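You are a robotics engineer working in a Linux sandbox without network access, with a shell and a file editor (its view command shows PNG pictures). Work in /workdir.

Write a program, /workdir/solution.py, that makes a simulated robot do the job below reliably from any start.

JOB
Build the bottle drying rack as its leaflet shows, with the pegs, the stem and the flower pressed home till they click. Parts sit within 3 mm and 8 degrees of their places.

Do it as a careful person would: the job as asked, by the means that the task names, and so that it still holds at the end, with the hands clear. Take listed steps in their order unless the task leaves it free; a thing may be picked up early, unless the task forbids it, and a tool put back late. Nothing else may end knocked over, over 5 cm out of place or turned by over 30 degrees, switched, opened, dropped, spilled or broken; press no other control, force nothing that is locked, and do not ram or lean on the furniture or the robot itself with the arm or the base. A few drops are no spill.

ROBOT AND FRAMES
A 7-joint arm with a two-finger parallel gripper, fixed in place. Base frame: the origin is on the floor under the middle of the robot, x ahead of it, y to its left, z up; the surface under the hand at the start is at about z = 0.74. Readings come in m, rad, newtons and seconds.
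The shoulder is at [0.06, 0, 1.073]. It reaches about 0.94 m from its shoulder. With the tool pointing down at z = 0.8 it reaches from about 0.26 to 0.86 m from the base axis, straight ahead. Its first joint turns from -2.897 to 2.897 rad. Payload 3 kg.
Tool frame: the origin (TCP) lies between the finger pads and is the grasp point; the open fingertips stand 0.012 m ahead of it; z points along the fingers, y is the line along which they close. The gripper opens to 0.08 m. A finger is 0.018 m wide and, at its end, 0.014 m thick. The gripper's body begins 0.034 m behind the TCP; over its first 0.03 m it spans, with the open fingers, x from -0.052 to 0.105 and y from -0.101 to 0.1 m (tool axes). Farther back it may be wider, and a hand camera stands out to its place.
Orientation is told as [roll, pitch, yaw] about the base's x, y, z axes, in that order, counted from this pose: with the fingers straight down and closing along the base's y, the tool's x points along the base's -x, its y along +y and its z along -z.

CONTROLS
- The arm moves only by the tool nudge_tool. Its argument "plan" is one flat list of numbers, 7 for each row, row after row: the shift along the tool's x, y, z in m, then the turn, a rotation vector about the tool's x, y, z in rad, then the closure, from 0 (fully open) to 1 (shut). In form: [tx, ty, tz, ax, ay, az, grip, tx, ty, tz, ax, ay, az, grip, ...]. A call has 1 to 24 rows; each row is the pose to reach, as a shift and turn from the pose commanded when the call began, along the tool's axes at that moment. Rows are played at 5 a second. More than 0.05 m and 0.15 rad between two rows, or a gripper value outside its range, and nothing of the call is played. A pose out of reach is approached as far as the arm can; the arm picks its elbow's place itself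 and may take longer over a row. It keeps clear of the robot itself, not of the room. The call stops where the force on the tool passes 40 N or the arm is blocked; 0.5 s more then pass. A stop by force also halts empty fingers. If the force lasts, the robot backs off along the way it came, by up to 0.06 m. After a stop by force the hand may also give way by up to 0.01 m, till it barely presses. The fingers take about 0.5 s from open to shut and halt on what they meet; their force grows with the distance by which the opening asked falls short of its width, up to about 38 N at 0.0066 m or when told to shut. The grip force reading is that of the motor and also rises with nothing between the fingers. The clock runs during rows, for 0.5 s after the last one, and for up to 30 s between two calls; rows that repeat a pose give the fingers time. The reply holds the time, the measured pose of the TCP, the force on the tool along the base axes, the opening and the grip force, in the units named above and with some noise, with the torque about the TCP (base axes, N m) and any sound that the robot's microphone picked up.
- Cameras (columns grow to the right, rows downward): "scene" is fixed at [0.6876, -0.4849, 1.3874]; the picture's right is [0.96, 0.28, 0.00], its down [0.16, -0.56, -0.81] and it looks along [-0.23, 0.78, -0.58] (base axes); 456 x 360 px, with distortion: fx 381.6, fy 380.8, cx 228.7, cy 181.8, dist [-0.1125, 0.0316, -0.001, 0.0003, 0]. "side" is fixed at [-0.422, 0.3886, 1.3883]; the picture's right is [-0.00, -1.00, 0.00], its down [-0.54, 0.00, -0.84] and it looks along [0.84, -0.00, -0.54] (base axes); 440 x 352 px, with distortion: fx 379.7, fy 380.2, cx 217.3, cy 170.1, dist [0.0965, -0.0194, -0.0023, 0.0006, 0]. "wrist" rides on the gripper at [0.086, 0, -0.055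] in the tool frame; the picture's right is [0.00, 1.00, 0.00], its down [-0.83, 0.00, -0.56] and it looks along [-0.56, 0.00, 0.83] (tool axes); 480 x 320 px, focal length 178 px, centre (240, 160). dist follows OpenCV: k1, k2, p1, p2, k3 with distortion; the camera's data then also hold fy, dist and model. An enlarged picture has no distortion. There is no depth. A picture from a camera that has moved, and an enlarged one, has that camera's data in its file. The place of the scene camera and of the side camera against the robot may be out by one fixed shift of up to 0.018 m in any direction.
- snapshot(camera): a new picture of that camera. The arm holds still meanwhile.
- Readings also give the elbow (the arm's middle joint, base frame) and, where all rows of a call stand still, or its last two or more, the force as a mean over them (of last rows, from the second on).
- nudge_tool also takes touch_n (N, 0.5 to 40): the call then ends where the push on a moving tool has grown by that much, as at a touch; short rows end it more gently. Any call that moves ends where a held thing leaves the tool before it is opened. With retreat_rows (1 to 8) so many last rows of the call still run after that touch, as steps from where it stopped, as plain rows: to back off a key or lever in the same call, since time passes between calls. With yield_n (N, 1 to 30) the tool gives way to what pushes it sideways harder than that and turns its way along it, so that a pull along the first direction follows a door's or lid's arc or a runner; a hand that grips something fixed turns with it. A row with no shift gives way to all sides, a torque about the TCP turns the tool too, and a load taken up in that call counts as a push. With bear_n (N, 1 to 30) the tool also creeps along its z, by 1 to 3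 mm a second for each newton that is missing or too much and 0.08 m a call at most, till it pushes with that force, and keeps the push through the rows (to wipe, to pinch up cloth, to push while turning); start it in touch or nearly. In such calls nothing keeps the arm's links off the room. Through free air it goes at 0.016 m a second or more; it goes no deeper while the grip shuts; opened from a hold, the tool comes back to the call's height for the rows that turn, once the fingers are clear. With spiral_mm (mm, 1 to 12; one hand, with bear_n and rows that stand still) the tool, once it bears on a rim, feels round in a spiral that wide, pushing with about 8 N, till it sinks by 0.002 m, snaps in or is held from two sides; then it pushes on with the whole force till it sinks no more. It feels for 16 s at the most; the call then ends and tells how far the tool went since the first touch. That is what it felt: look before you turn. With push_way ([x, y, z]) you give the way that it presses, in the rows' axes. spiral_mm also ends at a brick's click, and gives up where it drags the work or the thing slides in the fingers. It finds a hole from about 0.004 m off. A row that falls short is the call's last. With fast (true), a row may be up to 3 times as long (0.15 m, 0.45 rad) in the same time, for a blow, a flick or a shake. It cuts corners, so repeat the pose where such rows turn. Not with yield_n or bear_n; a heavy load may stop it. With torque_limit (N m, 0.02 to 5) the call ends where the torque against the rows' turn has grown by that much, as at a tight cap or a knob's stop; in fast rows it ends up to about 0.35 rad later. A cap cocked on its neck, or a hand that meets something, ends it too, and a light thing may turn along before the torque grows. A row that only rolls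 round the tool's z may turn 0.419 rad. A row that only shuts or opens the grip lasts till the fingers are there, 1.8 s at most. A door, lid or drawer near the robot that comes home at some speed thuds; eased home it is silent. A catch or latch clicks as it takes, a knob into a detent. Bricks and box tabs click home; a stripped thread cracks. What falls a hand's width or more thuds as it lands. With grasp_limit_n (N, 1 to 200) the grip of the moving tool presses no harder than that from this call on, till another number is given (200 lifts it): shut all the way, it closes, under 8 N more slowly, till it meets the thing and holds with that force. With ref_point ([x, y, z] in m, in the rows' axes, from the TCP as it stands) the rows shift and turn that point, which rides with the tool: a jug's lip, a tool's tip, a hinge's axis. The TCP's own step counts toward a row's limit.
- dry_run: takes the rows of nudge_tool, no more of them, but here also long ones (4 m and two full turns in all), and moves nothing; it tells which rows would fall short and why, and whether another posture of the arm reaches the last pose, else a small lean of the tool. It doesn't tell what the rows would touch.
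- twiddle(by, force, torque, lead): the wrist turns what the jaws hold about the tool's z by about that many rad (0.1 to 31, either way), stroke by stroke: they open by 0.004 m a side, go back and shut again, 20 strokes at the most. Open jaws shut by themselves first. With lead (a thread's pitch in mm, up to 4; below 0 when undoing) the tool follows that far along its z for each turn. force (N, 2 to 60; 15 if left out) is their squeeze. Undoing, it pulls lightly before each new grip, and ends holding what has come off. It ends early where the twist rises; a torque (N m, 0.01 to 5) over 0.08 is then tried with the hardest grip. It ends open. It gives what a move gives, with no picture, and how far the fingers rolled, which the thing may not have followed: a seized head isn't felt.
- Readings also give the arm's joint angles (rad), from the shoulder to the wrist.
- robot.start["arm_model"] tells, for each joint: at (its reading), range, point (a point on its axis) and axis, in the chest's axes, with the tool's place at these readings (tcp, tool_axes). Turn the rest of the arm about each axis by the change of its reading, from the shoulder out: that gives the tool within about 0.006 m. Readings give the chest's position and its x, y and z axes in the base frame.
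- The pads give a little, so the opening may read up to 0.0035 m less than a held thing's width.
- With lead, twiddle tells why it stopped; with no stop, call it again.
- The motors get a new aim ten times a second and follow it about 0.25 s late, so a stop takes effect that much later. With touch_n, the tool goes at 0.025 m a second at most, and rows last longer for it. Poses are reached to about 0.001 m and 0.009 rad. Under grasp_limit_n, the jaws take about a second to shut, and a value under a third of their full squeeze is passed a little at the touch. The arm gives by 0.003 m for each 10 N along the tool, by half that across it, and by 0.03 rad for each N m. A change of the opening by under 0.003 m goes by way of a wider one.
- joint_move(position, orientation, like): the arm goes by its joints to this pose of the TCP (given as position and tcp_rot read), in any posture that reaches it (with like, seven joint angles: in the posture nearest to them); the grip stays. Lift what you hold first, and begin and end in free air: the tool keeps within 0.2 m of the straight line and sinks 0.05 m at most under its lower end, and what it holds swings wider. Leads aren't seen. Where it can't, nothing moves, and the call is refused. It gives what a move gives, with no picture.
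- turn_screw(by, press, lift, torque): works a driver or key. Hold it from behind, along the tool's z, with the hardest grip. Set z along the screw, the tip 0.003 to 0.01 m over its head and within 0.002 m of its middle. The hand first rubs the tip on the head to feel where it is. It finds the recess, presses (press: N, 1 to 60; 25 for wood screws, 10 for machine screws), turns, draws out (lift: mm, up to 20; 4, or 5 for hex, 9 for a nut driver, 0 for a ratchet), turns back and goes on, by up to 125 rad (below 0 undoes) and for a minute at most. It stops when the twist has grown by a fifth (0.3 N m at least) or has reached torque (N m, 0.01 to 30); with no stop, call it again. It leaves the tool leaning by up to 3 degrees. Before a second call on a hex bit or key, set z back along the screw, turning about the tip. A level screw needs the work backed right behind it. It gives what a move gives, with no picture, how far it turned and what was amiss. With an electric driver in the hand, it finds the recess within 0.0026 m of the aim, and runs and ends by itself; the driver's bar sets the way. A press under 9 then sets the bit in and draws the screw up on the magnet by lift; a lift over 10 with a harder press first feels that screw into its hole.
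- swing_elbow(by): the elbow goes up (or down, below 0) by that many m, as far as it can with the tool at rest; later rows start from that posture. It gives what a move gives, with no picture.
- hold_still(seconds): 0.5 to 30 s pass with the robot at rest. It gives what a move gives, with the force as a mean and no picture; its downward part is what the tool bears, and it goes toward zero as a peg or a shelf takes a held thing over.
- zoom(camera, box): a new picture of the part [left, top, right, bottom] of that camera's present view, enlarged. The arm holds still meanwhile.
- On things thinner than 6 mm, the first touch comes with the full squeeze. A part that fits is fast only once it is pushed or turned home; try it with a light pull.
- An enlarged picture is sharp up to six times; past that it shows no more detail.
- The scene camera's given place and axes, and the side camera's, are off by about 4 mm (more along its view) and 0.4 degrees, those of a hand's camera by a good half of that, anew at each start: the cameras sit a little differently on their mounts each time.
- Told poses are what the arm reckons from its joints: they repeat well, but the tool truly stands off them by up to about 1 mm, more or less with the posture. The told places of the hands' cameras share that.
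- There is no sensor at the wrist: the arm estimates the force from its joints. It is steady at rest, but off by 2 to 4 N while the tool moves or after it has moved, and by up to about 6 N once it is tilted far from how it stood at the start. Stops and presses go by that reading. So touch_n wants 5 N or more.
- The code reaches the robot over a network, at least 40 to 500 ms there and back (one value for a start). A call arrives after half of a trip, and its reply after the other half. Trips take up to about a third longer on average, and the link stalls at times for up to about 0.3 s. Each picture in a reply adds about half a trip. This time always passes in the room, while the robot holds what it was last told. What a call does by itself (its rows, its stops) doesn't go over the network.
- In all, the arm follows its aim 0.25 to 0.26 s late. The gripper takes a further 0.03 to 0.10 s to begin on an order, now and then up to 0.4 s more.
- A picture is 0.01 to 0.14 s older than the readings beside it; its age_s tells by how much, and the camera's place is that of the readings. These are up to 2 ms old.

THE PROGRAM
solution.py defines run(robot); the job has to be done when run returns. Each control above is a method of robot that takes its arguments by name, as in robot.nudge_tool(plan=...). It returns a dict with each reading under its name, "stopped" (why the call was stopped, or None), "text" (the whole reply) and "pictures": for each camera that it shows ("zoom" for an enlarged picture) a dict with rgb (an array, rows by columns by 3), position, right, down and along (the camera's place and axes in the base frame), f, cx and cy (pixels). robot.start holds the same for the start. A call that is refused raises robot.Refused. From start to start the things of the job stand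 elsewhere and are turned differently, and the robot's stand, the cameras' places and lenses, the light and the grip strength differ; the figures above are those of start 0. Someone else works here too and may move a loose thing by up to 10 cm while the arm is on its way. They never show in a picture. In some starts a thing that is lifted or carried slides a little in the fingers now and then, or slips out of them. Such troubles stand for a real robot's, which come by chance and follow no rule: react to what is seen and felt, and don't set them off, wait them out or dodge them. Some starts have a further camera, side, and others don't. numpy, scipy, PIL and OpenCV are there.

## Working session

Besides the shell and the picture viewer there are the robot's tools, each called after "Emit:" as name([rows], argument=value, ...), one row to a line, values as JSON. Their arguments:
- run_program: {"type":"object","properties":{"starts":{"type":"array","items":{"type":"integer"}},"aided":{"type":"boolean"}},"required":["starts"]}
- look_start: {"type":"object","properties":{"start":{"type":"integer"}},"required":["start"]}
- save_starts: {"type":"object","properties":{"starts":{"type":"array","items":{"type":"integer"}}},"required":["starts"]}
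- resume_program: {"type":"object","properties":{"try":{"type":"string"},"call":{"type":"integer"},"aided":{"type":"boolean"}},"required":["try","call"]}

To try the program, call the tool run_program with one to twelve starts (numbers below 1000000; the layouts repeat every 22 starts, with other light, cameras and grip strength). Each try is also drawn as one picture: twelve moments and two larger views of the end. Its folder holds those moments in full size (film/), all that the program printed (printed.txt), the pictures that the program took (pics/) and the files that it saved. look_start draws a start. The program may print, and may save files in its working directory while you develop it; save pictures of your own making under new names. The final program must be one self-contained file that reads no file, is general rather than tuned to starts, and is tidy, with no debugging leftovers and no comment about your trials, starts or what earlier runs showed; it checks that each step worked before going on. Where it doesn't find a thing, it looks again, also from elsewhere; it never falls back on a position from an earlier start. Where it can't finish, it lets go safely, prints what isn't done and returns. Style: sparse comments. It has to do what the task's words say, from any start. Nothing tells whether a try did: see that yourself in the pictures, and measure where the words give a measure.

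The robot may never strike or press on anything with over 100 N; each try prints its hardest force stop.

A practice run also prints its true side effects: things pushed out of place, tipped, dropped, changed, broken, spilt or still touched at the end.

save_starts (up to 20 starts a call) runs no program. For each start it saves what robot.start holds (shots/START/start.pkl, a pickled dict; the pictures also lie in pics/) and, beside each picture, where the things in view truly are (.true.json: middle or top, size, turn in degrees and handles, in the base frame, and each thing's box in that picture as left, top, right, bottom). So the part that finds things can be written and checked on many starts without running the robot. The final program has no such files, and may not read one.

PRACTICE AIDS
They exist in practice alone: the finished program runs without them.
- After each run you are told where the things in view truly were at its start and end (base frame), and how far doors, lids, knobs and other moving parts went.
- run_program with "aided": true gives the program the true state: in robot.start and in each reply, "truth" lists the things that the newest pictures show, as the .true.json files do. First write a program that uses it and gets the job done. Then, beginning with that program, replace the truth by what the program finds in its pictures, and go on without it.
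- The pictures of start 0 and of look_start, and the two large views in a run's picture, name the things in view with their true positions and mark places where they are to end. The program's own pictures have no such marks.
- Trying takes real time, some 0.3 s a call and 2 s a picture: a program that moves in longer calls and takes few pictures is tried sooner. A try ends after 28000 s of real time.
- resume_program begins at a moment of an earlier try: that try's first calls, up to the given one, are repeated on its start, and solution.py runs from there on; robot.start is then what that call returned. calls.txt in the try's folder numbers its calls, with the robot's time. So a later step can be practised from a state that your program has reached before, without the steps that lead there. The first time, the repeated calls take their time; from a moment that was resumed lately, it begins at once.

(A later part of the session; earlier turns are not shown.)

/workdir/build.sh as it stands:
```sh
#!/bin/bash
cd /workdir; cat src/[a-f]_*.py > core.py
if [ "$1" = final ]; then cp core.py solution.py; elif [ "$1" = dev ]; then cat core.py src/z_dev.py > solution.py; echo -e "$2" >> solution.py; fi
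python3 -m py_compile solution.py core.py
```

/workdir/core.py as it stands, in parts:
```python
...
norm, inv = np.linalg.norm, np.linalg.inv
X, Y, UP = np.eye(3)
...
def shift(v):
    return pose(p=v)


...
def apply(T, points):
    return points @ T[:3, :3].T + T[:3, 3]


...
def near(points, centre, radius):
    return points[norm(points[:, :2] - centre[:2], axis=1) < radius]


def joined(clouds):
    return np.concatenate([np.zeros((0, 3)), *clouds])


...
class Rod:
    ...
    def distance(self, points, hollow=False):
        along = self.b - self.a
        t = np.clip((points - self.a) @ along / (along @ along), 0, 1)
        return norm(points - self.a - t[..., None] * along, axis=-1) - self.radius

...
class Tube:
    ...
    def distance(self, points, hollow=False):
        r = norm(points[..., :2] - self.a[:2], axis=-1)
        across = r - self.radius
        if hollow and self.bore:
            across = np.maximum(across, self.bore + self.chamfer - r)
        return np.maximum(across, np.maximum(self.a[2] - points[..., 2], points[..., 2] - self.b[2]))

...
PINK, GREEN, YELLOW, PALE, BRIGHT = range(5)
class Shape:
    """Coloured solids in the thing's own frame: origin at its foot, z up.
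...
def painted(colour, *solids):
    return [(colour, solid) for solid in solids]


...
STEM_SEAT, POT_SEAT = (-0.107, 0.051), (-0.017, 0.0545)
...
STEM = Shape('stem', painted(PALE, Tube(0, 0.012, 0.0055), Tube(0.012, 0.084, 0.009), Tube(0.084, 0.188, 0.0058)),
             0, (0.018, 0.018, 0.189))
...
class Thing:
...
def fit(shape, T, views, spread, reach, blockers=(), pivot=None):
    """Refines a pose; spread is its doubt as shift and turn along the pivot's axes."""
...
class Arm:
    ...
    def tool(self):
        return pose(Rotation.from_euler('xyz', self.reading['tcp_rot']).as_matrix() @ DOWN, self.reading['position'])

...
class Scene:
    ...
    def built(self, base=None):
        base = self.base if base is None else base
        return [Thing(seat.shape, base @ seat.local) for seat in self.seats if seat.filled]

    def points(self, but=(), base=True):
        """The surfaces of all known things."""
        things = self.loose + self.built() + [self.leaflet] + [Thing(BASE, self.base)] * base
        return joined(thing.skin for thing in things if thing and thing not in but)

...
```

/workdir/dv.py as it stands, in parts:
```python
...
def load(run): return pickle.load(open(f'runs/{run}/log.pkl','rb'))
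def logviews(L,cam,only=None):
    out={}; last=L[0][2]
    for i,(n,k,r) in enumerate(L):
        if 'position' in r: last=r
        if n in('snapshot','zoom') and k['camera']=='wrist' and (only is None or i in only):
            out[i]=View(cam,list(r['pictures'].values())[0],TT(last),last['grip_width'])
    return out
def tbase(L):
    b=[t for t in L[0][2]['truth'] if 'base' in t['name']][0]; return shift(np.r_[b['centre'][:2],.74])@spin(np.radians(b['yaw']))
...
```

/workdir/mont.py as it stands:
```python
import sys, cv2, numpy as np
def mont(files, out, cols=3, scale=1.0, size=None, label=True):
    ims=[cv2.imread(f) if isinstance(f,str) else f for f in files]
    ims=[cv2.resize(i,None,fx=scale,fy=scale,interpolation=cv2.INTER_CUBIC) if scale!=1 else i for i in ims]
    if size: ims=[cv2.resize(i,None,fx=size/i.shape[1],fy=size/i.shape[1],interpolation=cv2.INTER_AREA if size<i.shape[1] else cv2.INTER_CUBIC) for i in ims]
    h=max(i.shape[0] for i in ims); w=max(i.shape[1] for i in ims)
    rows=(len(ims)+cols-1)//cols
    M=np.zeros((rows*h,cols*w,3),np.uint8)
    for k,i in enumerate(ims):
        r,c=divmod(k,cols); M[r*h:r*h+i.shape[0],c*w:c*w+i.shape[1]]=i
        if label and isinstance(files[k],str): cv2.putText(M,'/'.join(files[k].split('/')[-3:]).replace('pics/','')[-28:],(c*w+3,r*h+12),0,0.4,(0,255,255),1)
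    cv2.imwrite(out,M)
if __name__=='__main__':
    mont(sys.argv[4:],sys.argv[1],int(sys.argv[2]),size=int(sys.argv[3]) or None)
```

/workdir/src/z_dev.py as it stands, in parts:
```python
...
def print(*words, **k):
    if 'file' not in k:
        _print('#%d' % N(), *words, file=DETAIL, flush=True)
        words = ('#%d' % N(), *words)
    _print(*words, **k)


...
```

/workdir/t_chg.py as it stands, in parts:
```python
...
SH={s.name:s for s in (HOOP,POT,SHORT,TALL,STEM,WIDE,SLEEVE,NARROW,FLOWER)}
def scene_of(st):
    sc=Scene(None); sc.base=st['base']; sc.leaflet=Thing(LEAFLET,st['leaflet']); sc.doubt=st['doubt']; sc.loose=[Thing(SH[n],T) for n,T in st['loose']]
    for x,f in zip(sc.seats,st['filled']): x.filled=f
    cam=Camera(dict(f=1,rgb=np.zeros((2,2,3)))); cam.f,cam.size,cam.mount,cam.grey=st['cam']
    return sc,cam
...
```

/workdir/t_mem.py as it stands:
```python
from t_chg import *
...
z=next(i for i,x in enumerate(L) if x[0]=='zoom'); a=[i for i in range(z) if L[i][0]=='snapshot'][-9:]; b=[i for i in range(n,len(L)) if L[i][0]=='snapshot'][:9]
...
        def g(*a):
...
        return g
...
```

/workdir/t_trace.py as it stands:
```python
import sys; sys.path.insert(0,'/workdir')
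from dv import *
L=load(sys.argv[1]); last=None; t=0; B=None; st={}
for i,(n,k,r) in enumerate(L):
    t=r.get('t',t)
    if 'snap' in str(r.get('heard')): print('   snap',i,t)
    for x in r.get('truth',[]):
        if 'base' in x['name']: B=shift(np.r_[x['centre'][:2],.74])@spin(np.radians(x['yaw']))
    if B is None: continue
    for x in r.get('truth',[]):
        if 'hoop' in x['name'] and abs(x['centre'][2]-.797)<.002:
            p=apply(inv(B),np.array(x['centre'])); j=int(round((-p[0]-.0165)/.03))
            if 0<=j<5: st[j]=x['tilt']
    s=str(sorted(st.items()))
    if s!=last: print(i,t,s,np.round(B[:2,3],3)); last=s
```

```bash
cd /workdir && cat src/z_dev.py; cat t_why.py; cat t_mem.py; cat t_chg.py; cat x_plans.py; ls
```

```text
# ---- development logging (not part of the final program)
import pickle, time, os, traceback
np.set_printoptions(precision=4, suppress=True, linewidth=200)
_run, _fit, _choose, _headroom = run, fit, choose, headroom
LOG, FITS, SPENT, STATES = [], [], {}, {}
RESUME, ONLY, BASECALL, HOOK = None, None, 0, None
SHAPES = {s.name: s for s in (HOOP, POT, SHORT, TALL, STEM, WIDE, SLEEVE, NARROW, FLOWER)}
DETAIL = open('detail.txt', 'w')


def six(T):
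    return np.r_[T[:3, 3] * 1e3, np.degrees(rotvec(T[:3, :3]))].round(1)


def N():
    return BASECALL + len(LOG) - 1


def say(*words):
    print('#%d' % N(), *words, file=DETAIL, flush=True)


def note(*words):
    say('  ', *words)


_print = print
MAXSET, MAXT, NSET = 4, 800, [0]


class Enough(BaseException):
    pass


def print(*words, **k):
    if 'file' not in k:
        _print('#%d' % N(), *words, file=DETAIL, flush=True)
        words = ('#%d' % N(), *words)
    _print(*words, **k)


_Setback_init = Setback.__init__


def _counted(self, *a):
    _Setback_init(self, *a)
    NSET[0] += 1
    if NSET[0] > MAXSET:
        raise Enough(*a)


Setback.__init__ = _counted


class Spy:
    def __init__(self, robot):
        self.robot, self.start, self.Refused = robot, robot.start, robot.Refused
        LOG.append(('start', {}, robot.start))

    def __getattr__(self, name):
        def call(**k):
            t0 = time.time()
            r = getattr(self.robot, name)(**k)
            SPENT[name] = SPENT.get(name, 0) + time.time() - t0
            LOG.append((name, k, r))
            if r.get('t', 0) > MAXT:
                raise Enough('time')
            if r.get('stopped') or r.get('heard'):
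                say('     t=%s' % r.get('t'), name, (r.get('stopped') or '').replace('the force on the tool changed by as much as was asked', 'touch')[:90], '| heard', r.get('heard'), r.get('position'), r.get('ft_force'), r.get('grip_width'))
            return r
        return call


def overlay(view, shape, T, T0, text):
    z = 2
    im = cv2.resize(np.uint8(view.rgb[..., ::-1] * (.75 + .25 * view.clear[..., None])), None, fx=z, fy=z, interpolation=cv2.INTER_CUBIC)
    P = shape.outline(apply(inv(T), view.frame[:3, 3]))[0]
    for u in view.project(apply(T, P))[0]:
        if abs(u).max() < 3000:
            cv2.circle(im, tuple(np.round((u + .5) * z - .5).astype(int).tolist()), 1, (255, 0, 0), -1)
    cv2.putText(im, text, (5, 40), 0, .7, (0, 0, 255), 2)
    return im


def fit(shape, T, views, spread, reach, blockers=(), pivot=None):
    T2, q = _fit(shape, T, views, spread, reach, blockers, pivot)
    if len(views) < 5:
        at = T[:3, 3] if pivot is None or shape not in (BASE, STEM) else pivot[:3, 3]
        D = T2 @ inv(T); R = views[-1].tool[:3, :3]
        n = len(FITS); FITS.append(0)
        say('     fit%03d %s q %.2f reach %.3f d(tool) %s mm rot %s deg z %.4f' % (n, shape.name, q, reach, np.round(R.T @ (apply(D, at) - at) * 1e3, 1), np.round(np.degrees(R.T @ rotvec(D[:3, :3])), 1), T2[2, 3]))
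        os.makedirs('fits', exist_ok=True)
        cv2.imwrite('fits/%03d.jpg' % n, overlay(views[-1], shape, T2, T, '%03d %s %.2f' % (n, shape.name, q)), [1, 75])
    return T2, q


def choose(scene, things, later=lambda grasp: 0):
    t0 = time.time()
    choice = _choose(scene, things, later)
    if choice:
        thing, T, grasp = choice
        tool = T @ grasp.local
        say(thing.shape.name, 'at', T[:3, 3], 'lean %.0f' % np.degrees(lean(T)), 'wrist %.2f tilt %.2f stretch %.3f room %s grasp %s %.2f later %.2f' % (posture(tool)[1], norm(posture(tool)[0]), norm(stretch(tool)), np.round(room(tool, grasp.opening, scene.points([thing])), 4), grasp.point, grasp.cost, later(grasp)), '%.1fs' % (time.time() - t0))
    return choice


def state(b):
    s, c = b.scene, b.arm.camera
    return copy.deepcopy(dict(cam=(c.f, c.size, c.mount, c.grey), base=s.base, leaflet=s.leaflet and s.leaflet.pose, doubt=s.doubt, azimuth=s.azimuth, free=s.free,
        loose=[(t.shape.name, t.pose) for t in s.loose], filled=[x.filled for x in s.seats], pads=b.pads, opening=b.arm.opening, aim=b.arm.aim,
        held=b.held and (b.held.shape.name, b.held.pose, b.grasp.local, b.origin)))


def restore(b, S):
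    s, c = b.scene, b.arm.camera
    c.f, c.size, c.mount, c.grey = S['cam']
    s.base, s.doubt, b.pads, b.arm.opening, b.arm.aim = S['base'], S['doubt'], S['pads'], S['opening'], S['aim']
    s.azimuth, s.free = S.get('azimuth', heading(s.base[:3, 3])), S.get('free')
    s.leaflet = None if S['leaflet'] is None else Thing(LEAFLET, S['leaflet'])
    s.loose = [Thing(SHAPES[n], T) for n, T in S['loose']]
    for x, f in zip(s.seats, S['filled']):
        x.filled = f
    if S['held']:
        n, T, local, b.origin = S['held']
        b.held = Thing(SHAPES[n], T)
        b.grasp = min(grasps(SHAPES[n]), key=lambda g: norm(g.local - local))


def marking(name):
    inner = getattr(Builder, name)

    def outer(self, *a):
        STATES[N()] = (name, state(self))
        say('STATE', name, getattr(a[0], 'shape', LEAFLET).name if a else '')
        pickle.dump(STATES, open('states.pkl', 'wb'))
        if HOOK:
            HOOK(self, name, *a)
        return inner(self, *a)
    setattr(Builder, name, outer)


for _name in ('pick', 'install', 'regroup', 'review'):
    marking(_name)


DROPS, SEAT, PLANS, _travel = {}, [None], None, Builder.travel


def travel(self, goal):
    if not (self.held and SEAT[0] in DROPS):
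        return _travel(self, goal)
    arm, f = self.arm, DROPS.pop(SEAT[0])
    arm.unwind()
    height = headroom(self.scene, arm.aim, goal, arm.width, self.held)
    a, b = [raised(T, height - T[2, 3]) for T in (arm.aim, goal)]
    arm.move(a)
    path = line(a, b)
    k = int(f * (len(path) - 1))
    if k > 3:
        arm.play(path[:k - 3])
    rows = (path + [b] * 4)[max(k - 3, 0):k + 4]
    plan = np.reshape(arm.plan(rows), (-1, 7))
    plan[-5:, 6] = 1 - min(arm.width + 0.008, 0.08) / 0.08
    arm.reading = arm.call('nudge_tool', plan=plan.ravel().tolist())
    arm.aim = arm.tool
    arm.grip(0)
    print('DROPPED', self.held.shape.name, path[k][:3, 3], 'width', arm.width)
    raise Setback('test drop')


Builder.travel = travel


def run(robot):
    global BASECALL, RESUME, ONLY
    if PLANS:
        import zlib
        ONLY, drops = PLANS(zlib.crc32(robot.start['pictures']['wrist']['rgb'].tobytes()), robot.start)
        DROPS.update(drops)
        say('PLAN', ONLY, DROPS)
    if isinstance(RESUME, list):
        def when(r):
            return next(float(l.split()[1]) for l in open(f'/workdir/runs/{r[0]}/calls.txt') if l.startswith(f'{r[1]} '))
        RESUME = min(RESUME, key=lambda r: abs(when(r) - robot.start['t']))
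    t0 = time.time()
    try:
        spy = Spy(robot)
        if RESUME:
            BASECALL = RESUME[1]
            name, S = pickle.load(open(f'/workdir/runs/{RESUME[0]}/states.pkl', 'rb'))[RESUME[1]]
            spy.start = dict(robot.start, pictures={'wrist': dict(f=1, rgb=np.zeros((2, 2, 3)))})
            b = Builder(spy)
            restore(b, S)
        else:
            b = Builder(spy)
        if not RESUME:
            b.scene.begin()
        else:
            L = pickle.load(open(f'/workdir/runs/{RESUME[0]}/log.pkl', 'rb'))
            z = next(i for i, x in enumerate(L) if x[0] == 'zoom')
            for i in [i for i in range(z) if L[i][0] == 'snapshot'][-9:]:
                r = L[i - 1][2]
                T = pose(Rotation.from_euler('xyz', r['tcp_rot']).as_matrix() @ DOWN, r['position'])
                b.scene.first_views.append(View(b.arm.camera, L[i][2]['pictures']['wrist'], T, r['grip_width']))
        if RESUME and name == 'regroup':
            b.regroup(next(x for i, x in enumerate(b.scene.seats) if not x.filled and not (ONLY and i not in ONLY)), 1)
        for i, seat in enumerate(list(b.scene.seats)):
            if not seat.filled and not (ONLY and i not in ONLY):
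                SEAT[0] = i
                try:
                    b.fill(seat)
                except Setback as e:
                    print('GIVEN UP', e)
                    if not PLANS or seat.shape is STEM:
                        raise
                    b.withdraw()
                    b.scene.seats.remove(seat)
        if not ONLY or 17 in ONLY:
            b.review()
        print('built')
    except Enough as e:
        print('ENOUGH', e)
    except Exception:
        print(traceback.format_exc()[-600:])
    finally:
        print('calls', len(LOG), 'real %.0f s' % (time.time() - t0), 'sim', [r['t'] for n, k, r in LOG if 't' in r][-1], {k: round(v) for k, v in SPENT.items()})
        pickle.dump(LOG, open('log.pkl', 'wb'))
from t_chg import *
from collections import Counter
def why(site,tool,opening):
    tilt,yaw=posture(tool)
    if abs(yaw)>2.65: return 'yaw'
    if norm(tilt)>1.3: return 'tilt'
    if lowest(tool,hand_boxes(opening)[:6])<site.floor: return 'floor'
    if max(norm(stretch(T)) for T in (tool,raised(tool,.12)))>FARTHEST: return 'far'
    if norm(stretch(tool)[:2])<NEAREST: return 'near'
    g=np.array([room(T,opening,site.points) for T in [tool,backed(tool,APPROACH)]]).min(0)
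    return 'finger%d'%(g[0]*1e3) if g[0]<.0004 else 'body%d'%(g[1]*1e3) if g[1]<.001 else 'ok'
def pitch(g): return rotvec(inv(pointing_down(0,heading(np.cross(g.local[:3,1],UP))))[:3,:3]@g.local[:3,:3])[1]
def case(run,n):
    S=pickle.load(open(f'runs/{run}/states.pkl','rb')); st=S[n][1]; sc,cam=scene_of(st); sc.free=st['free']; return sc
if __name__=='__main__':
 for a in sys.argv[1:]:
  run,n=a.split(':'); sc=case(run,int(n))
  for th in [t for t in sc.loose if lean(t.pose)>.5]:
    seat=next(s for s in sc.seats if s.shape is th.shape and not s.filled); site=pick_site(sc,th); t0=time.time()
    print('==',a,th.shape.name,th.middle.round(3),th.pose[:3,2].round(2),'low %.3f'%th.skin[:,2].min())
    ok=[]; C=Counter()
    for g in grasps(th.shape):
        c,T=picking(th,site,g)
        if c<np.inf: ok.append((g,c))
        else: C.update(w for w in (why(site,th.pose@t@g.local,g.opening) for t in th.shape.symmetries()) if w not in('tilt','yaw'))
    print('   fails',C.most_common(9),len(ok),'%.0fs'%(time.time()-t0))
    for g,c in sorted(ok,key=lambda x:-abs(pitch(x[0])))[:3]+ok[:2]:
        print('   ',g.point,'p %.2f g %.2f pick %.2f place %.2f lay %.2f'%(pitch(g),g.cost,c,placing(sc,seat,inv(g.local),g.loosened)[0],laying(sc,Thing(th.shape,inv(g.local)),g.opening)[0]))
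from t_chg import *
import resource
rss('import')
run='027_start57'
L=load(run); S=pickle.load(open(f'runs/{run}/states.pkl','rb')); n=sorted(x for x,v in S.items() if v[0]=='regroup')[0]; st=S[n][1]; sc,cam=scene_of(st); sc.azimuth=st['azimuth']
z=next(i for i,x in enumerate(L) if x[0]=='zoom'); a=[i for i in range(z) if L[i][0]=='snapshot'][-9:]; b=[i for i in range(n,len(L)) if L[i][0]=='snapshot'][:9]
c=[i for i in range(b[-1],len(L)) if L[i][0]=='zoom'][:3]; rss('log'); V=logviews(L,cam,a+b+c); rss('views')
sc.first_views=[V[i] for i in a]; sc.sweep=lambda *x:[V[i] for i in b]; sc.circle_round=lambda *x:[V[i] for i in c]
core.note=lambda *a:print(*a)
for nm in ('find_base','map_table','find_standing','examine','find_fallen'):
    def w(nm=nm,f=getattr(sc,nm)):
        def g(*a):
            t0=time.time(); r=f(*a); rss('%s %.1fs'%(nm,time.time()-t0)); return r
        return g
    setattr(sc,nm,w())
sc.survey(); rss('end')
from dv import *
import sys,time
SH={s.name:s for s in (HOOP,POT,SHORT,TALL,STEM,WIDE,SLEEVE,NARROW,FLOWER)}
def scene_of(st):
    sc=Scene(None); sc.base=st['base']; sc.leaflet=Thing(LEAFLET,st['leaflet']); sc.doubt=st['doubt']; sc.loose=[Thing(SH[n],T) for n,T in st['loose']]
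    for x,f in zip(sc.seats,st['filled']): x.filled=f
    cam=Camera(dict(f=1,rgb=np.zeros((2,2,3)))); cam.f,cam.size,cam.mount,cam.grey=st['cam']
    return sc,cam
def sweeps(L):
    idx=[i for i,(n,k,r) in enumerate(L) if n=='snapshot']; out=[]; run=[]
    for i in idx:
        if run and any(L[j][0]=='zoom' for j in range(run[-1],i)) or run and i-run[-1]>4: 
            if len(run)>=9: out.append(run[-9:])
            run=[]
        run.append(i)
    if len(run)>=9: out.append(run[-9:])
    return out
if __name__=='__main__':
  ims=[]
  for run in sys.argv[1:]:
    L=load(run); S=pickle.load(open(f'runs/{run}/states.pkl','rb')); n=min(k for k,v in S.items() if v[0]=='regroup' and k>100 and k!=299 and v[1]['held'] and v[1]['held'][0]!='stem'); sc,cam=scene_of(S[n][1]); shape=SH[S[n][1]['held'][0]]
    sw=sweeps(L); a=sw[0]; b=[x for x in sw if x[0]>n][0]; V=logviews(L,cam,a+b); print(run,n,shape.name,L[n][2]['position'],a,b)
    views=[V[j].since(V[i]).without(sc.known()) for i,j in zip(a,b)]
    t0=time.time(); vol=Volume(views,spin(heading(sc.base[:3,3]))@shift(X*.56),(.85,1.5)); sc.map_table(vol); print(np.round(vol.blobs(shape.colour,5),3),time.time()-t0)
    for k in (2,): ims+=[np.uint8(views[k].rgb[...,::-1]),np.uint8(255*(views[k].colours[...,shape.colour]*.8+.2*(1-views[k].clear)))[...,None].repeat(3,2)]
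  cv2.imwrite('v/a.png',np.vstack([np.hstack(ims[i:i+2]) for i in range(0,len(ims),2)]))
def LAYOUT(start):
    L=pickle.load(open('/workdir/keys.pkl','rb')); c=[t for t in start['truth'] if 'base' in t['name']][0]['centre'][:2]
    return min(L,key=lambda s:norm(np.array(L[s])-c))
__pycache__
build.sh
calib.pkl
core.py
dv.py
exp
explib.py
geo.py
keys.pkl
l7.pkl
mont.py
old
pics
replay.py
runs
sh2.sh
shots
show.sh
solution.py
src
start0
t_ax.py
t_base.py
t_base2.py
t_cache.py
t_cal.py
t_carve.py
t_chg.py
t_col.py
t_end.py
t_ex.py
t_ex2.py
t_ex3.py
t_far.py
t_hoop.py
t_l7.py
t_l7b.py
t_leaf.py
t_lie.py
t_map.py
t_mem.py
t_o.py
t_plan.py
t_plan2.py
t_plan3.py
t_scan.py
t_slide.py
t_trace.py
t_tw.py
t_why.py
tr.py
truth_all.py
v
x_base.npy
x_hoop.py
x_plans.py
```

```bash
cd /workdir && cat dv.py t_map.py; ls runs | tail -30; grep -h "fit[0-9]* stem" runs/026_start*/detail.txt | head -60
```

```text
import pickle,glob,numpy as np,cv2
from mont import mont
np.set_printoptions(precision=4,suppress=True,linewidth=200)
def survey(s):
    return pickle.load(open(sorted(glob.glob(f'runs/01[3-5]_start{s}/survey.pkl'))[-1],'rb'))
import core
from core import *
def sviews(s,cam):
    S=survey(s); return {k:[View(cam,p,T,w) for t,p,T,w in S['log'] if t==k] for k in('near','far','spin','tilt')},S['truth']
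def draw(view,items,z=2):
    im=cv2.resize(np.uint8(view.rgb[...,::-1]*(.75+.25*view.clear[...,None])),None,fx=z,fy=z,interpolation=cv2.INTER_CUBIC)
    for shape,T in items:
        P=shape.outline(apply(inv(T),view.frame[:3,3]))[0]
        for u in view.project(apply(T,P))[0]:
            if abs(u).max()<3000: cv2.circle(im,tuple(np.round((u+.5)*z-.5).astype(int).tolist()),1,(255,0,0),-1)
    return im
NAMES={'plate hoop':HOOP,'wide branch ring':WIDE,'narrow branch ring':NARROW,'spacer sleeve':SLEEVE,'spoon pot':POT,'short bottle peg':SHORT,'tall bottle peg':TALL,'drying rack base':BASE}
def cviews(s):
    cam=Camera(); cam.mount,cam.grey,B=pickle.load(open('calib.pkl','rb'))[s]
    V,truth=sviews(s,cam); return V['near']+V['far'],B,truth
def cmap(v):
    im=v.colours@np.array([[200,80,255],[0,200,0],[0,220,255],[255,255,255]],np.float32)+v.bare[...,None]*np.array([90,40,0])
    return np.uint8(np.clip(im,0,255))
def TT(r): return pose(Rotation.from_euler('xyz',r['tcp_rot']).as_matrix()@DOWN,r['position'])
def load(run): return pickle.load(open(f'runs/{run}/log.pkl','rb'))
def logviews(L,cam,only=None):
    out={}; last=L[0][2]
    for i,(n,k,r) in enumerate(L):
        if 'position' in r: last=r
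        if n in('snapshot','zoom') and k['camera']=='wrist' and (only is None or i in only):
            out[i]=View(cam,list(r['pictures'].values())[0],TT(last),last['grip_width'])
    return out
def tbase(L):
    b=[t for t in L[0][2]['truth'] if 'base' in t['name']][0]; return shift(np.r_[b['centre'][:2],.74])@spin(np.radians(b['yaw']))
def six(T): return np.r_[T[:3,3]*1e3,rotvec(T[:3,:3])*1e3].round(1)
from t_chg import *
def first(run):
    L=load(run); S=pickle.load(open(f'runs/{run}/states.pkl','rb')); st=S[min(S)][1]; sc,cam=scene_of(st); sc.azimuth=st['azimuth']; sc.free=st['free']
    z=next(i for i,x in enumerate(L) if x[0]=='zoom'); a=[i for i in range(z) if L[i][0]=='snapshot'][-9:]; V=logviews(L,cam,a)
    return L,S,sc,[V[i] for i in a]
def ortho(vol,z=.74):
    ims=np.array([v.warp(np.dstack([v.rgb,v.clear]),vol.plane(z),vol.cells) for v in vol.views]); a=np.where(ims[...,3:]>.99,ims[...,:3],np.nan)
    import warnings; warnings.simplefilter('ignore')
    return np.uint8(np.nan_to_num(np.nanmedian(a,0)))[...,::-1].copy()
def dots(im,vol,P,c,r=1):
    for u in apply(inv(vol.plane(0)),P)[:,:2]: cv2.circle(im,tuple(np.round(u).astype(int).tolist()),r,c,-1)
if __name__=='__main__':
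  out=[]
  for a in sys.argv[1:]:
    run,*calls=a.split(':'); L,S,sc,views=first(run); vol=Volume(views,spin(sc.azimuth)@shift(X*.56),(.85,1.5)); sc.map_table(vol); im=ortho(vol)
    dots(im,vol,sc.doubt,(0,0,255)); dots(im,vol,sc.free[None],(0,255,0),4)
    for c in calls:
        T=TT(L[int(c)][2])
        for b in hand_boxes(.03)[6:]:
            cv2.polylines(im,[cv2.convexHull(np.int32(apply(inv(vol.plane(0))@T,corners(b))[:,:2]))],True,(255,0,0))
    out.append(np.rot90(im[::-1]))
  out+=[0*out[0]]*(len(out)%2); cv2.imwrite('v/a.png',cv2.resize(np.vstack([np.hstack(out[i:i+2]) for i in range(0,len(out),2)]),None,fx=1.5,fy=1.5))
020_start25
020_start26
020_start27
020_start28
020_start30
020_start31
021_start23
022_start23
023_start26
024_start23
025_start32
025_start33
025_start34
025_start35
026_start24
026_start29
026_start36
026_start37
026_start38
026_start39
026_start40
026_start41
027_start42
027_start43
027_start46
027_start54
027_start55
027_start56
027_start57
027_start62
#280      fit149 stem q 0.62 reach 0.003 d(tool) [2.2 0.8 0. ] mm rot [-0.1 -0.4 -0. ] deg z 0.7456
#282      fit150 stem q 0.55 reach 0.003 d(tool) [0.7 0.1 1.2] mm rot [-0.  -0.1  0. ] deg z 0.7444
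#282      fit151 stem q 0.73 reach 0.007 d(tool) [-1.8  0.1 -4.5] mm rot [-0.1 -0.5 -0. ] deg z 0.7501
#282      fit152 stem q 0.73 reach 0.003 d(tool) [ 0.1 -0.  -0.3] mm rot [ 0. -0. -0.] deg z 0.7504
#282      fit153 stem q 0.72 reach 0.003 d(tool) [ 0.7 -0.1 -1.8] mm rot [ 0.   0.5 -0. ] deg z 0.7522
#288      fit155 stem q 0.72 reach 0.003 d(tool) [-0.6 -0.5 -0.3] mm rot [ 0.1 -0.3  0. ] deg z 0.8129
#290      fit157 stem q 0.74 reach 0.003 d(tool) [ 0.4 -0.2 -0. ] mm rot [0.  0.3 0. ] deg z 0.7843
#304      fit163 stem q 0.59 reach 0.002 d(tool) [-0.5 -0.2 -0. ] mm rot [ 0.1  0.  -0. ] deg z 0.7607
#306      fit164 stem q 0.72 reach 0.002 d(tool) [-0.6  0.4 -0.1] mm rot [ 0.  0. -0.] deg z 0.7609
#324      fit172 stem q 0.66 reach 0.002 d(tool) [-0.1 -0.4 -0.1] mm rot [ 0.  0. -0.] deg z 0.7609
#326      fit173 stem q 0.64 reach 0.002 d(tool) [-0.1  0.3 -0.1] mm rot [-0.  0.  0.] deg z 0.7610
#344      fit181 stem q 0.60 reach 0.002 d(tool) [-0.2  0.1 -0.1] mm rot [ 0.  0. -0.] deg z 0.7610
#346      fit182 stem q 0.76 reach 0.002 d(tool) [-0.3 -0.1 -0. ] mm rot [-0. -0.  0.] deg z 0.7611
#364      fit192 stem q 0.00 reach 0.002 d(tool) [-0.  0. -0.] mm rot [ 0. -0. -0.] deg z 0.7611
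#366      fit193 stem q 0.00 reach 0.002 d(tool) [-0.  0. -0.] mm rot [ 0. -0. -0.] deg z 0.7611
#281      fit152 stem q 0.75 reach 0.003 d(tool) [ 0.2  0.6 -0.7] mm rot [-0.  -0.1  0. ] deg z 0.7467
#283      fit153 stem q 0.73 reach 0.003 d(tool) [ 1.3  0.  -2. ] mm rot [-0.  -0.4  0. ] deg z 0.7487
#283      fit154 stem q 0.73 reach 0.003 d(tool) [-0.1  0.1  0.3] mm rot [-0.   0.1 -0. ] deg z 0.7484
#289      fit156 stem q 0.62 reach 0.003 d(tool) [-0.5  0.4 -0.8] mm rot [ 0.   0.3 -0. ] deg z 0.8133
#291      fit158 stem q 0.65 reach 0.003 d(tool) [ 0.2 -0.3 -0. ] mm rot [ 0.1 -0.3  0. ] deg z 0.7850
#307      fit164 stem q 0.61 reach 0.002 d(tool) [ 0.5 -0.  -0.1] mm rot [ 0.  0. -0.] deg z 0.7611
#309      fit165 stem q 0.60 reach 0.002 d(tool) [-0.3  0.  -0.1] mm rot [0.1 0.  0. ] deg z 0.7612
#314      fit167 stem q 0.59 reach 0.002 d(tool) [0.1 0.1 0. ] mm rot [ 0.1 -0.  -0. ] deg z 0.7612
#331      fit181 stem q 0.72 reach 0.002 d(tool) [ 0.1 -0.1 -0. ] mm rot [ 0.  0. -0.] deg z 0.7613
#333      fit182 stem q 0.73 reach 0.002 d(tool) [-0.2  0.1 -0.2] mm rot [ 0.  0. -0.] deg z 0.7615
#349      fit190 stem q 0.56 reach 0.002 d(tool) [ 0.2 -0.3 -0. ] mm rot [0. 0. 0.] deg z 0.7615
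#351      fit191 stem q 0.63 reach 0.002 d(tool) [-0.5  0.1 -0.1] mm rot [0.1 0.  0. ] deg z 0.7616
#369      fit199 stem q 0.64 reach 0.002 d(tool) [-0.  -0.1 -0. ] mm rot [-0.  0.  0.] deg z 0.7617
#371      fit200 stem q 0.66 reach 0.002 d(tool) [-0.5  0.  -0.1] mm rot [ 0.1  0.  -0. ] deg z 0.7618
#284      fit152 stem q 0.65 reach 0.003 d(tool) [-0.2  0.5 -0.8] mm rot [ 0.1 -0.2  0. ] deg z 0.7469
#286      fit153 stem q 0.69 reach 0.003 d(tool) [ 1.9  0.6 -2.5] mm rot [-0.1 -0.3  0. ] deg z 0.7494
#286      fit154 stem q 0.61 reach 0.003 d(tool) [ 3.7  0.  -0.1] mm rot [-0.   1.1 -0. ] deg z 0.7495
#292      fit156 stem q 0.54 reach 0.003 d(tool) [-0.   0.4  0.3] mm rot [-0.  -0.5 -0. ] deg z 0.8113
#292      fit157 stem q 0.67 reach 0.007 d(tool) [-1.9  0.4 -1.1] mm rot [-0.  -0.9 -0. ] deg z 0.8128
#292      fit158 stem q 0.67 reach 0.003 d(tool) [-0.1  0.1  0. ] mm rot [0. 0. 0.] deg z 0.8128
#294      fit160 stem q 0.70 reach 0.003 d(tool) [0.  0.1 0.3] mm rot [ 0.1  0.1 -0. ] deg z 0.7837
#310      fit166 stem q 0.60 reach 0.002 d(tool) [ 0.2 -0.  -0. ] mm rot [0. 0. 0.] deg z 0.7608
#312      fit167 stem q 0.67 reach 0.002 d(tool) [ 0.2  0.2 -0.1] mm rot [0.1 0.  0. ] deg z 0.7609
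#328      fit175 stem q 0.67 reach 0.002 d(tool) [ 0.1 -0.5 -0. ] mm rot [-0. -0.  0.] deg z 0.7611
#330      fit176 stem q 0.65 reach 0.002 d(tool) [-0.3 -0.2 -0.1] mm rot [ 0.1  0.  -0. ] deg z 0.7612
#380      fit244 stem q 0.62 reach 0.002 d(tool) [-0.1 -0.5 -0.1] mm rot [0. 0. 0.] deg z 0.7612
#382      fit245 stem q 0.58 reach 0.002 d(tool) [ 0.4 -0.1 -0. ] mm rot [0.1 0.  0. ] deg z 0.7612
#457      fit259 stem q 0.60 reach 0.002 d(tool) [-0.1  0.1 -0. ] mm rot [-0. -0.  0.] deg z 0.7612
#459      fit260 stem q 0.59 reach 0.002 d(tool) [ 0.1 -0.2 -0.1] mm rot [ 0.1  0.  -0. ] deg z 0.7613
#267      fit104 stem q 0.69 reach 0.003 d(tool) [-0.4  1.1 -0.7] mm rot [ 0.   0.1 -0. ] deg z 0.7462
#269      fit105 stem q 0.67 reach 0.003 d(tool) [ 1.  -0.2 -2. ] mm rot [ 0.1 -0.2  0. ] deg z 0.7482
#269      fit106 stem q 0.68 reach 0.003 d(tool) [ 0.   0.1 -0.2] mm rot [-0. -0. -0.] deg z 0.7485
#275      fit108 stem q 0.69 reach 0.003 d(tool) [-0.1 -0.8 -0.5] mm rot [ 0.1  0.4 -0. ] deg z 0.8132
#277      fit110 stem q 0.72 reach 0.003 d(tool) [ 0.4 -0.3 -0.3] mm rot [-0.1 -0.1 -0. ] deg z 0.7843
#292      fit116 stem q 0.63 reach 0.002 d(tool) [-0.6 -0.5 -0. ] mm rot [ 0.  0. -0.] deg z 0.7605
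#294      fit117 stem q 0.70 reach 0.002 d(tool) [-0.3  0.1 -0.1] mm rot [-0.  0.  0.] deg z 0.7607
#310      fit125 stem q 0.66 reach 0.002 d(tool) [ 0.2 -0.3  0. ] mm rot [-0.  0. -0.] deg z 0.7608
#312      fit126 stem q 0.65 reach 0.002 d(tool) [ 0.7  0.1 -0. ] mm rot [-0.1  0.  -0. ] deg z 0.7609
#328      fit134 stem q 0.65 reach 0.002 d(tool) [-0.6 -0.6 -0. ] mm rot [-0.  0.  0.] deg z 0.7610
#330      fit135 stem q 0.69 reach 0.002 d(tool) [-0.1  0.1 -0.1] mm rot [-0.  0.  0.] deg z 0.7611
#346      fit143 stem q 0.63 reach 0.002 d(tool) [-0.1 -0.6 -0.1] mm rot [-0.  0. -0.] deg z 0.7611
#348      fit144 stem q 0.55 reach 0.002 d(tool) [-0.4 -0.1 -0.1] mm rot [ 0.  0. -0.] deg z 0.7612
#280      fit133 stem q 0.68 reach 0.003 d(tool) [-0.1  0.6 -1. ] mm rot [0.1 0.1 0. ] deg z 0.7476
#282      fit134 stem q 0.73 reach 0.003 d(tool) [ 1.5  0.1 -1.9] mm rot [ 0.  -0.4 -0. ] deg z 0.7495
#282      fit135 stem q 0.69 reach 0.003 d(tool) [ 0.2  0.  -0.7] mm rot [-0.  -0.2 -0. ] deg z 0.7502
```

```bash
cd /workdir && grep -n "fit[0-9]* stem.*reach 0.002" runs/027_start*/detail.txt | cut -c1-170 | head -60; grep -n "see_stem\|stem" t_trace.py | head
```

```text
runs/027_start42/detail.txt:547:#206      fit514 stem q 0.71 reach 0.002 d(tool) [ 1.6 -0.3  0.5] mm rot [-0.   0.1 -0. ] deg z 0.7607
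runs/027_start42/detail.txt:548:#208      fit515 stem q 0.74 reach 0.002 d(tool) [1.1 0.  0.3] mm rot [-0.  0. -0.] deg z 0.7607
runs/027_start42/detail.txt:552:#213      fit517 stem q 0.75 reach 0.002 d(tool) [ 0.2 -0.   0. ] mm rot [-0.  0. -0.] deg z 0.7607
runs/027_start42/detail.txt:556:#218      fit519 stem q 0.74 reach 0.002 d(tool) [-0.1  0.2 -0.1] mm rot [-0. -0. -0.] deg z 0.7608
runs/027_start42/detail.txt:560:#223      fit521 stem q 0.73 reach 0.002 d(tool) [ 0.3 -0.3  0.1] mm rot [-0.  0. -0.] deg z 0.7608
runs/027_start42/detail.txt:564:#228      fit523 stem q 0.74 reach 0.002 d(tool) [-0.2  0.1 -0.1] mm rot [-0. -0. -0.] deg z 0.7608
runs/027_start42/detail.txt:568:#233      fit525 stem q 0.74 reach 0.002 d(tool) [ 0.1 -0.1 -0. ] mm rot [-0.  0. -0.] deg z 0.7609
runs/027_start42/detail.txt:768:#308      fit710 stem q 0.63 reach 0.002 d(tool) [-0.4 -0.4 -0.1] mm rot [ 0.  0. -0.] deg z 0.7611
runs/027_start42/detail.txt:769:#310      fit711 stem q 0.67 reach 0.002 d(tool) [-0.7  0.2 -0.1] mm rot [ 0.  0. -0.] deg z 0.7613
runs/027_start46/detail.txt:61:#89      fit044 stem q 0.51 reach 0.002 d(tool) [-0.9  0.2 -0.2] mm rot [ 0.  0. -0.] deg z 0.7612
runs/027_start46/detail.txt:62:#91      fit045 stem q 0.56 reach 0.002 d(tool) [ 1.1  0.2 -0. ] mm rot [ 0.  0. -0.] deg z 0.7612
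runs/027_start46/detail.txt:87:#109      fit065 stem q 0.63 reach 0.002 d(tool) [-0.8  0.3 -0.1] mm rot [ 0.  0. -0.] deg z 0.7616
runs/027_start46/detail.txt:88:#111      fit066 stem q 0.66 reach 0.002 d(tool) [ 0.1 -0.2 -0.1] mm rot [0.1 0.  0. ] deg z 0.7617
runs/027_start46/detail.txt:107:#127      fit080 stem q 0.56 reach 0.002 d(tool) [-1.   0.4 -0.1] mm rot [-0.  0. -0.] deg z 0.7619
runs/027_start46/detail.txt:108:#129      fit081 stem q 0.62 reach 0.002 d(tool) [-0.2  0.1 -0.1] mm rot [ 0.  0. -0.] deg z 0.7620
runs/027_start46/detail.txt:121:#146      fit089 stem q 0.56 reach 0.002 d(tool) [ 0.1  0.6 -0. ] mm rot [-0.  0.  0.] deg z 0.7618
runs/027_start46/detail.txt:122:#148      fit090 stem q 0.59 reach 0.002 d(tool) [ 0.2  0.1 -0. ] mm rot [-0.  0.  0.] deg z 0.7618
runs/027_start54/detail.txt:175:#180      fit141 stem q 0.51 reach 0.002 d(tool) [-0.5  0.2 -0.1] mm rot [-0.  0. -0.] deg z 0.7613
runs/027_start54/detail.txt:176:#182      fit142 stem q 0.54 reach 0.002 d(tool) [0.7 0.4 0. ] mm rot [0. 0. 0.] deg z 0.7613
runs/027_start54/detail.txt:438:#389      fit364 stem q 0.61 reach 0.002 d(tool) [ 0.3 -0.1 -0.2] mm rot [-0.  0.  0.] deg z 0.7612
runs/027_start54/detail.txt:439:#391      fit365 stem q 0.74 reach 0.002 d(tool) [-0.9 -0.   0. ] mm rot [-0.  0.  0.] deg z 0.7615
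runs/027_start54/detail.txt:443:#396      fit367 stem q 0.65 reach 0.002 d(tool) [ 0.1 -0.2 -0.1] mm rot [-0.  0.  0.] deg z 0.7616
runs/027_start54/detail.txt:447:#401      fit369 stem q 0.76 reach 0.002 d(tool) [-0.1 -0.  -0.1] mm rot [-0. -0.  0.] deg z 0.7617
runs/027_start54/detail.txt:451:#406      fit371 stem q 0.72 reach 0.002 d(tool) [-0.1  0.1 -0.1] mm rot [-0. -0.  0.] deg z 0.7618
runs/027_start62/detail.txt:46:#88      fit029 stem q 0.69 reach 0.002 d(tool) [-0.3 -0.3 -0.1] mm rot [0. 0. 0.] deg z 0.7611
runs/027_start62/detail.txt:47:#90      fit030 stem q 0.72 reach 0.002 d(tool) [ 0.1  0.4 -0.1] mm rot [-0.  0. -0.] deg z 0.7613
runs/027_start62/detail.txt:66:#108      fit044 stem q 0.66 reach 0.002 d(tool) [-0.3 -0.2 -0. ] mm rot [ 0.  0. -0.] deg z 0.7614
runs/027_start62/detail.txt:67:#110      fit045 stem q 0.72 reach 0.002 d(tool) [-0.2  0.1 -0.1] mm rot [ 0.  0. -0.] deg z 0.7615
runs/027_start62/detail.txt:80:#128      fit053 stem q 0.59 reach 0.002 d(tool) [ 0.3 -0.9 -0.2] mm rot [-0.  0.  0.] deg z 0.7616
runs/027_start62/detail.txt:81:#130      fit054 stem q 0.68 reach 0.002 d(tool) [-1.1 -0.   0.1] mm rot [ 0. -0. -0.] deg z 0.7619
runs/027_start62/detail.txt:94:#148      fit062 stem q 0.67 reach 0.002 d(tool) [-0.1 -0.4 -0.1] mm rot [ 0.  0. -0.] deg z 0.7616
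runs/027_start62/detail.txt:95:#150      fit063 stem q 0.60 reach 0.002 d(tool) [-0.  -0.3 -0.1] mm rot [ 0.  0. -0.] deg z 0.7617
```

```bash
cd /workdir && cat > t_stem.py <<'E'
from t_chg import *
TOP=Shape('stem', painted(PALE, Tube(0.084, 0.1875, 0.0058), Tube(0.1875,0.189,0.0046)),0,(0.018,0.018,0.189))
TOP2=Shape('stem', painted(PALE, Tube(0.084, 0.188, 0.0058)),0,(0.018,0.018,0.189))
TOP3=Shape('stem', painted(PALE, Tube(0.05,0.084,0.009),Tube(0.084, 0.188, 0.0058)),0,(0.018,0.018,0.189))
R=[]
for run in sys.argv[1:]:
    L=load(run); S=pickle.load(open(f'runs/{run}/states.pkl','rb')); B=tbase(L)
    for n,(k,st) in S.items():
        if k!='install' or st['held'][0] not in('wide ring','narrow ring','sleeve','flower'): continue
        sc,cam=scene_of(st); idx=[i for i in range(n,min(n+9,len(L))) if L[i][0] in('snapshot','zoom')][:2]
        if len(idx)<2 or L[idx[1]][0]!='zoom': continue
        V=logviews(L,cam,idx); held=Thing(SH[st['held'][0]],st['held'][1]); out=[]
        stem=[t for t in sc.built() if t.shape is STEM][0]
        for shape in (STEM,TOP,TOP2,TOP3):
            T=stem.pose; qs=[]
            for i in idx:
                top=apply(T,UP*.188); bl=joined([near(sc.points(base=False),top,.3),apply(V[i].tool,held.skin)]); bl=bl[STEM.distance(apply(inv(stem.pose),bl))>.002]
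                T2,q=fit(shape,T,[V[i]],np.array([.001,.001,.0004,.002,.002,0]),.002,bl,shift(top)); qs.append(q)
                if q>.45: T=shift(apply(T2,UP*.188)-top)@T
            e=V[i].tool[:3,:3].T@(apply(T,UP*.188)-apply(B,np.r_[STEM_SEAT,.209]))*1e3; out+=[e[0],e[1],qs[1]]
        print(run,n,held.shape.name[:6],np.round(out,1)); R.append(out)
R=np.array(R); print(R.mean(0).round(2)); print(R.std(0).round(2)); print(abs(R).max(0).round(2))
E
./build.sh; python3 t_stem.py 026_start{29,36,37,38,39,41} 027_start{42,46,54,62} 2>&1 | tail -45
```

```text
026_start29 302 wide r [ 0.5 -1.8  0.7 -0.2 -1.8  0.6  0.5 -1.8  0.7  0.5 -1.8  0.7]
026_start29 321 sleeve [ 0.8 -1.8  0.6 -0.1 -1.8  0.5  0.8 -1.9  0.7  0.8 -1.9  0.6]
026_start29 341 narrow [ 0.9 -1.8  0.8  0.2 -1.8  0.6  0.8 -1.8  0.8  0.8 -1.8  0.8]
026_start29 361 flower [1.4 1.  0.  1.4 1.  0.  1.4 1.  0.  1.4 1.  0. ]
026_start36 304 wide r [1.6 3.7 0.6 1.1 3.8 0.6 1.6 3.8 0.7 1.6 3.7 0.6]
026_start36 328 sleeve [2.4 3.6 0.7 1.6 3.8 0.6 2.3 3.7 0.7 2.3 3.7 0.7]
026_start36 347 narrow [2.  3.8 0.6 1.4 4.  0.6 1.9 4.  0.6 1.9 4.  0.5]
026_start36 366 flower [1.7 3.9 0.6 1.1 4.  0.6 1.7 4.  0.7 1.7 4.  0.6]
026_start37 307 wide r [-2.2 -0.8  0.7 -2.5 -0.8  0.6 -2.1 -0.8  0.7 -2.2 -0.8  0.7]
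026_start37 326 sleeve [-2.1 -1.2  0.7 -2.8 -1.1  0.5 -2.2 -1.2  0.7 -2.2 -1.2  0.6]
026_start37 378 narrow [-1.9 -1.   0.6 -3.  -0.8  0.5 -2.2 -0.9  0.6 -2.2 -0.9  0.5]
026_start37 454 flower [-2.3 -0.8  0.6 -2.8 -0.7  0.4 -2.4 -1.   0.5 -2.4 -0.8  0.4]
026_start38 289 wide r [-4.6 -3.5  0.7 -4.9 -3.5  0.6 -4.5 -3.5  0.7 -4.6 -3.5  0.7]
026_start38 308 sleeve [-2.3 -4.7  0.7 -3.6 -4.9  0.6 -2.7 -4.8  0.7 -2.8 -4.8  0.6]
026_start38 326 narrow [-4.4 -3.5  0.7 -5.2 -3.4  0.5 -4.4 -3.5  0.7 -4.4 -3.5  0.7]
026_start38 344 flower [-4.5 -3.5  0.6 -4.9 -3.4  0.4 -4.6 -3.4  0.5 -4.6 -3.4  0.5]
026_start39 303 wide r [-2.9 -2.7  0.7 -3.  -2.7  0.6 -2.9 -2.7  0.7 -3.  -2.7  0.7]
026_start39 322 sleeve [-2.7 -2.6  0.7 -3.6 -2.5  0.6 -2.9 -2.6  0.7 -2.8 -2.6  0.6]
026_start39 340 narrow [-2.5 -2.6  0.6 -3.3 -2.6  0.5 -2.6 -2.6  0.6 -2.6 -2.6  0.5]
026_start39 358 flower [-2.5 -2.7  0.6 -3.3 -2.7  0.5 -2.5 -2.7  0.6 -2.5 -2.7  0.6]
026_start41 317 wide r [ 3.  -3.5  0.7  1.6 -3.6  0.6  2.2 -3.6  0.7  2.1 -3.6  0.6]
026_start41 335 sleeve [ 1.6 -4.   0.7  0.9 -3.9  0.5  1.5 -3.9  0.7  1.5 -3.9  0.6]
026_start41 353 narrow [ 2.5 -3.6  0.7  1.3 -3.6  0.6  2.1 -3.7  0.6  2.1 -3.7  0.5]
026_start41 431 flower [-3.8 -2.7  0.5 -4.5 -2.6  0.4 -3.8 -2.7  0.5 -3.8 -2.7  0.5]
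027_start42 204 wide r [ 0.3 -2.   0.7 -2.2 -2.   0.8 -2.4 -2.   0.8 -2.5 -2.1  0.7]
027_start42 306 sleeve [-3.3 -1.8  0.7 -4.  -1.8  0.6 -3.4 -1.8  0.7 -3.4 -1.8  0.7]
027_start46 86 wide r [-1.9 -0.2  0.6 -3.8 -0.3  0.6 -2.6 -0.2  0.6 -2.4 -0.2  0.5]
027_start46 106 sleeve [-2.4  1.1  0.6 -0.9  1.3  0.5 -2.5  1.3  0.6 -2.5  1.3  0.6]
027_start46 125 narrow [-3.1  0.1  0.6 -3.6  0.2  0.5 -3.   0.1  0.6 -3.1  0.1  0.6]
027_start46 144 flower [ 0.4  2.6  0.6 -0.3  2.5  0.5  0.3  2.5  0.5  0.3  2.5  0.5]
027_start54 177 wide r [ 1.6 -0.9  0.5 -0.2 -0.9  0.5  0.8 -0.9  0.6  1.4 -1.   0.5]
027_start54 386 narrow [ 0.5  0.8  0.7 -0.2  0.8  0.6  0.4  0.8  0.7  0.4  0.8  0.7]
027_start62 85 wide r [-1.6 -1.8  0.7 -1.9 -1.8  0.7 -1.7 -1.8  0.8 -1.7 -1.8  0.7]
027_start62 105 sleeve [-2.  -1.5  0.7 -2.6 -1.4  0.6 -2.1 -1.5  0.7 -2.1 -1.5  0.7]
027_start62 125 narrow [-2.  -1.9  0.7 -2.6 -1.9  0.6 -2.  -1.9  0.7 -2.  -1.9  0.7]
027_start62 145 flower [-1.1 -2.2  0.6 -2.1 -2.   0.5 -1.2 -2.1  0.5 -1.3 -1.9  0.4]
[-0.97 -1.13  0.64 -1.71 -1.09  0.54 -1.18 -1.12  0.64 -1.18 -1.11  0.58]
[2.2  2.3  0.12 2.13 2.34 0.12 2.14 2.33 0.13 2.16 2.33 0.13]
[4.61 4.68 0.76 5.18 4.85 0.79 4.55 4.77 0.79 4.62 4.8  0.76]
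```

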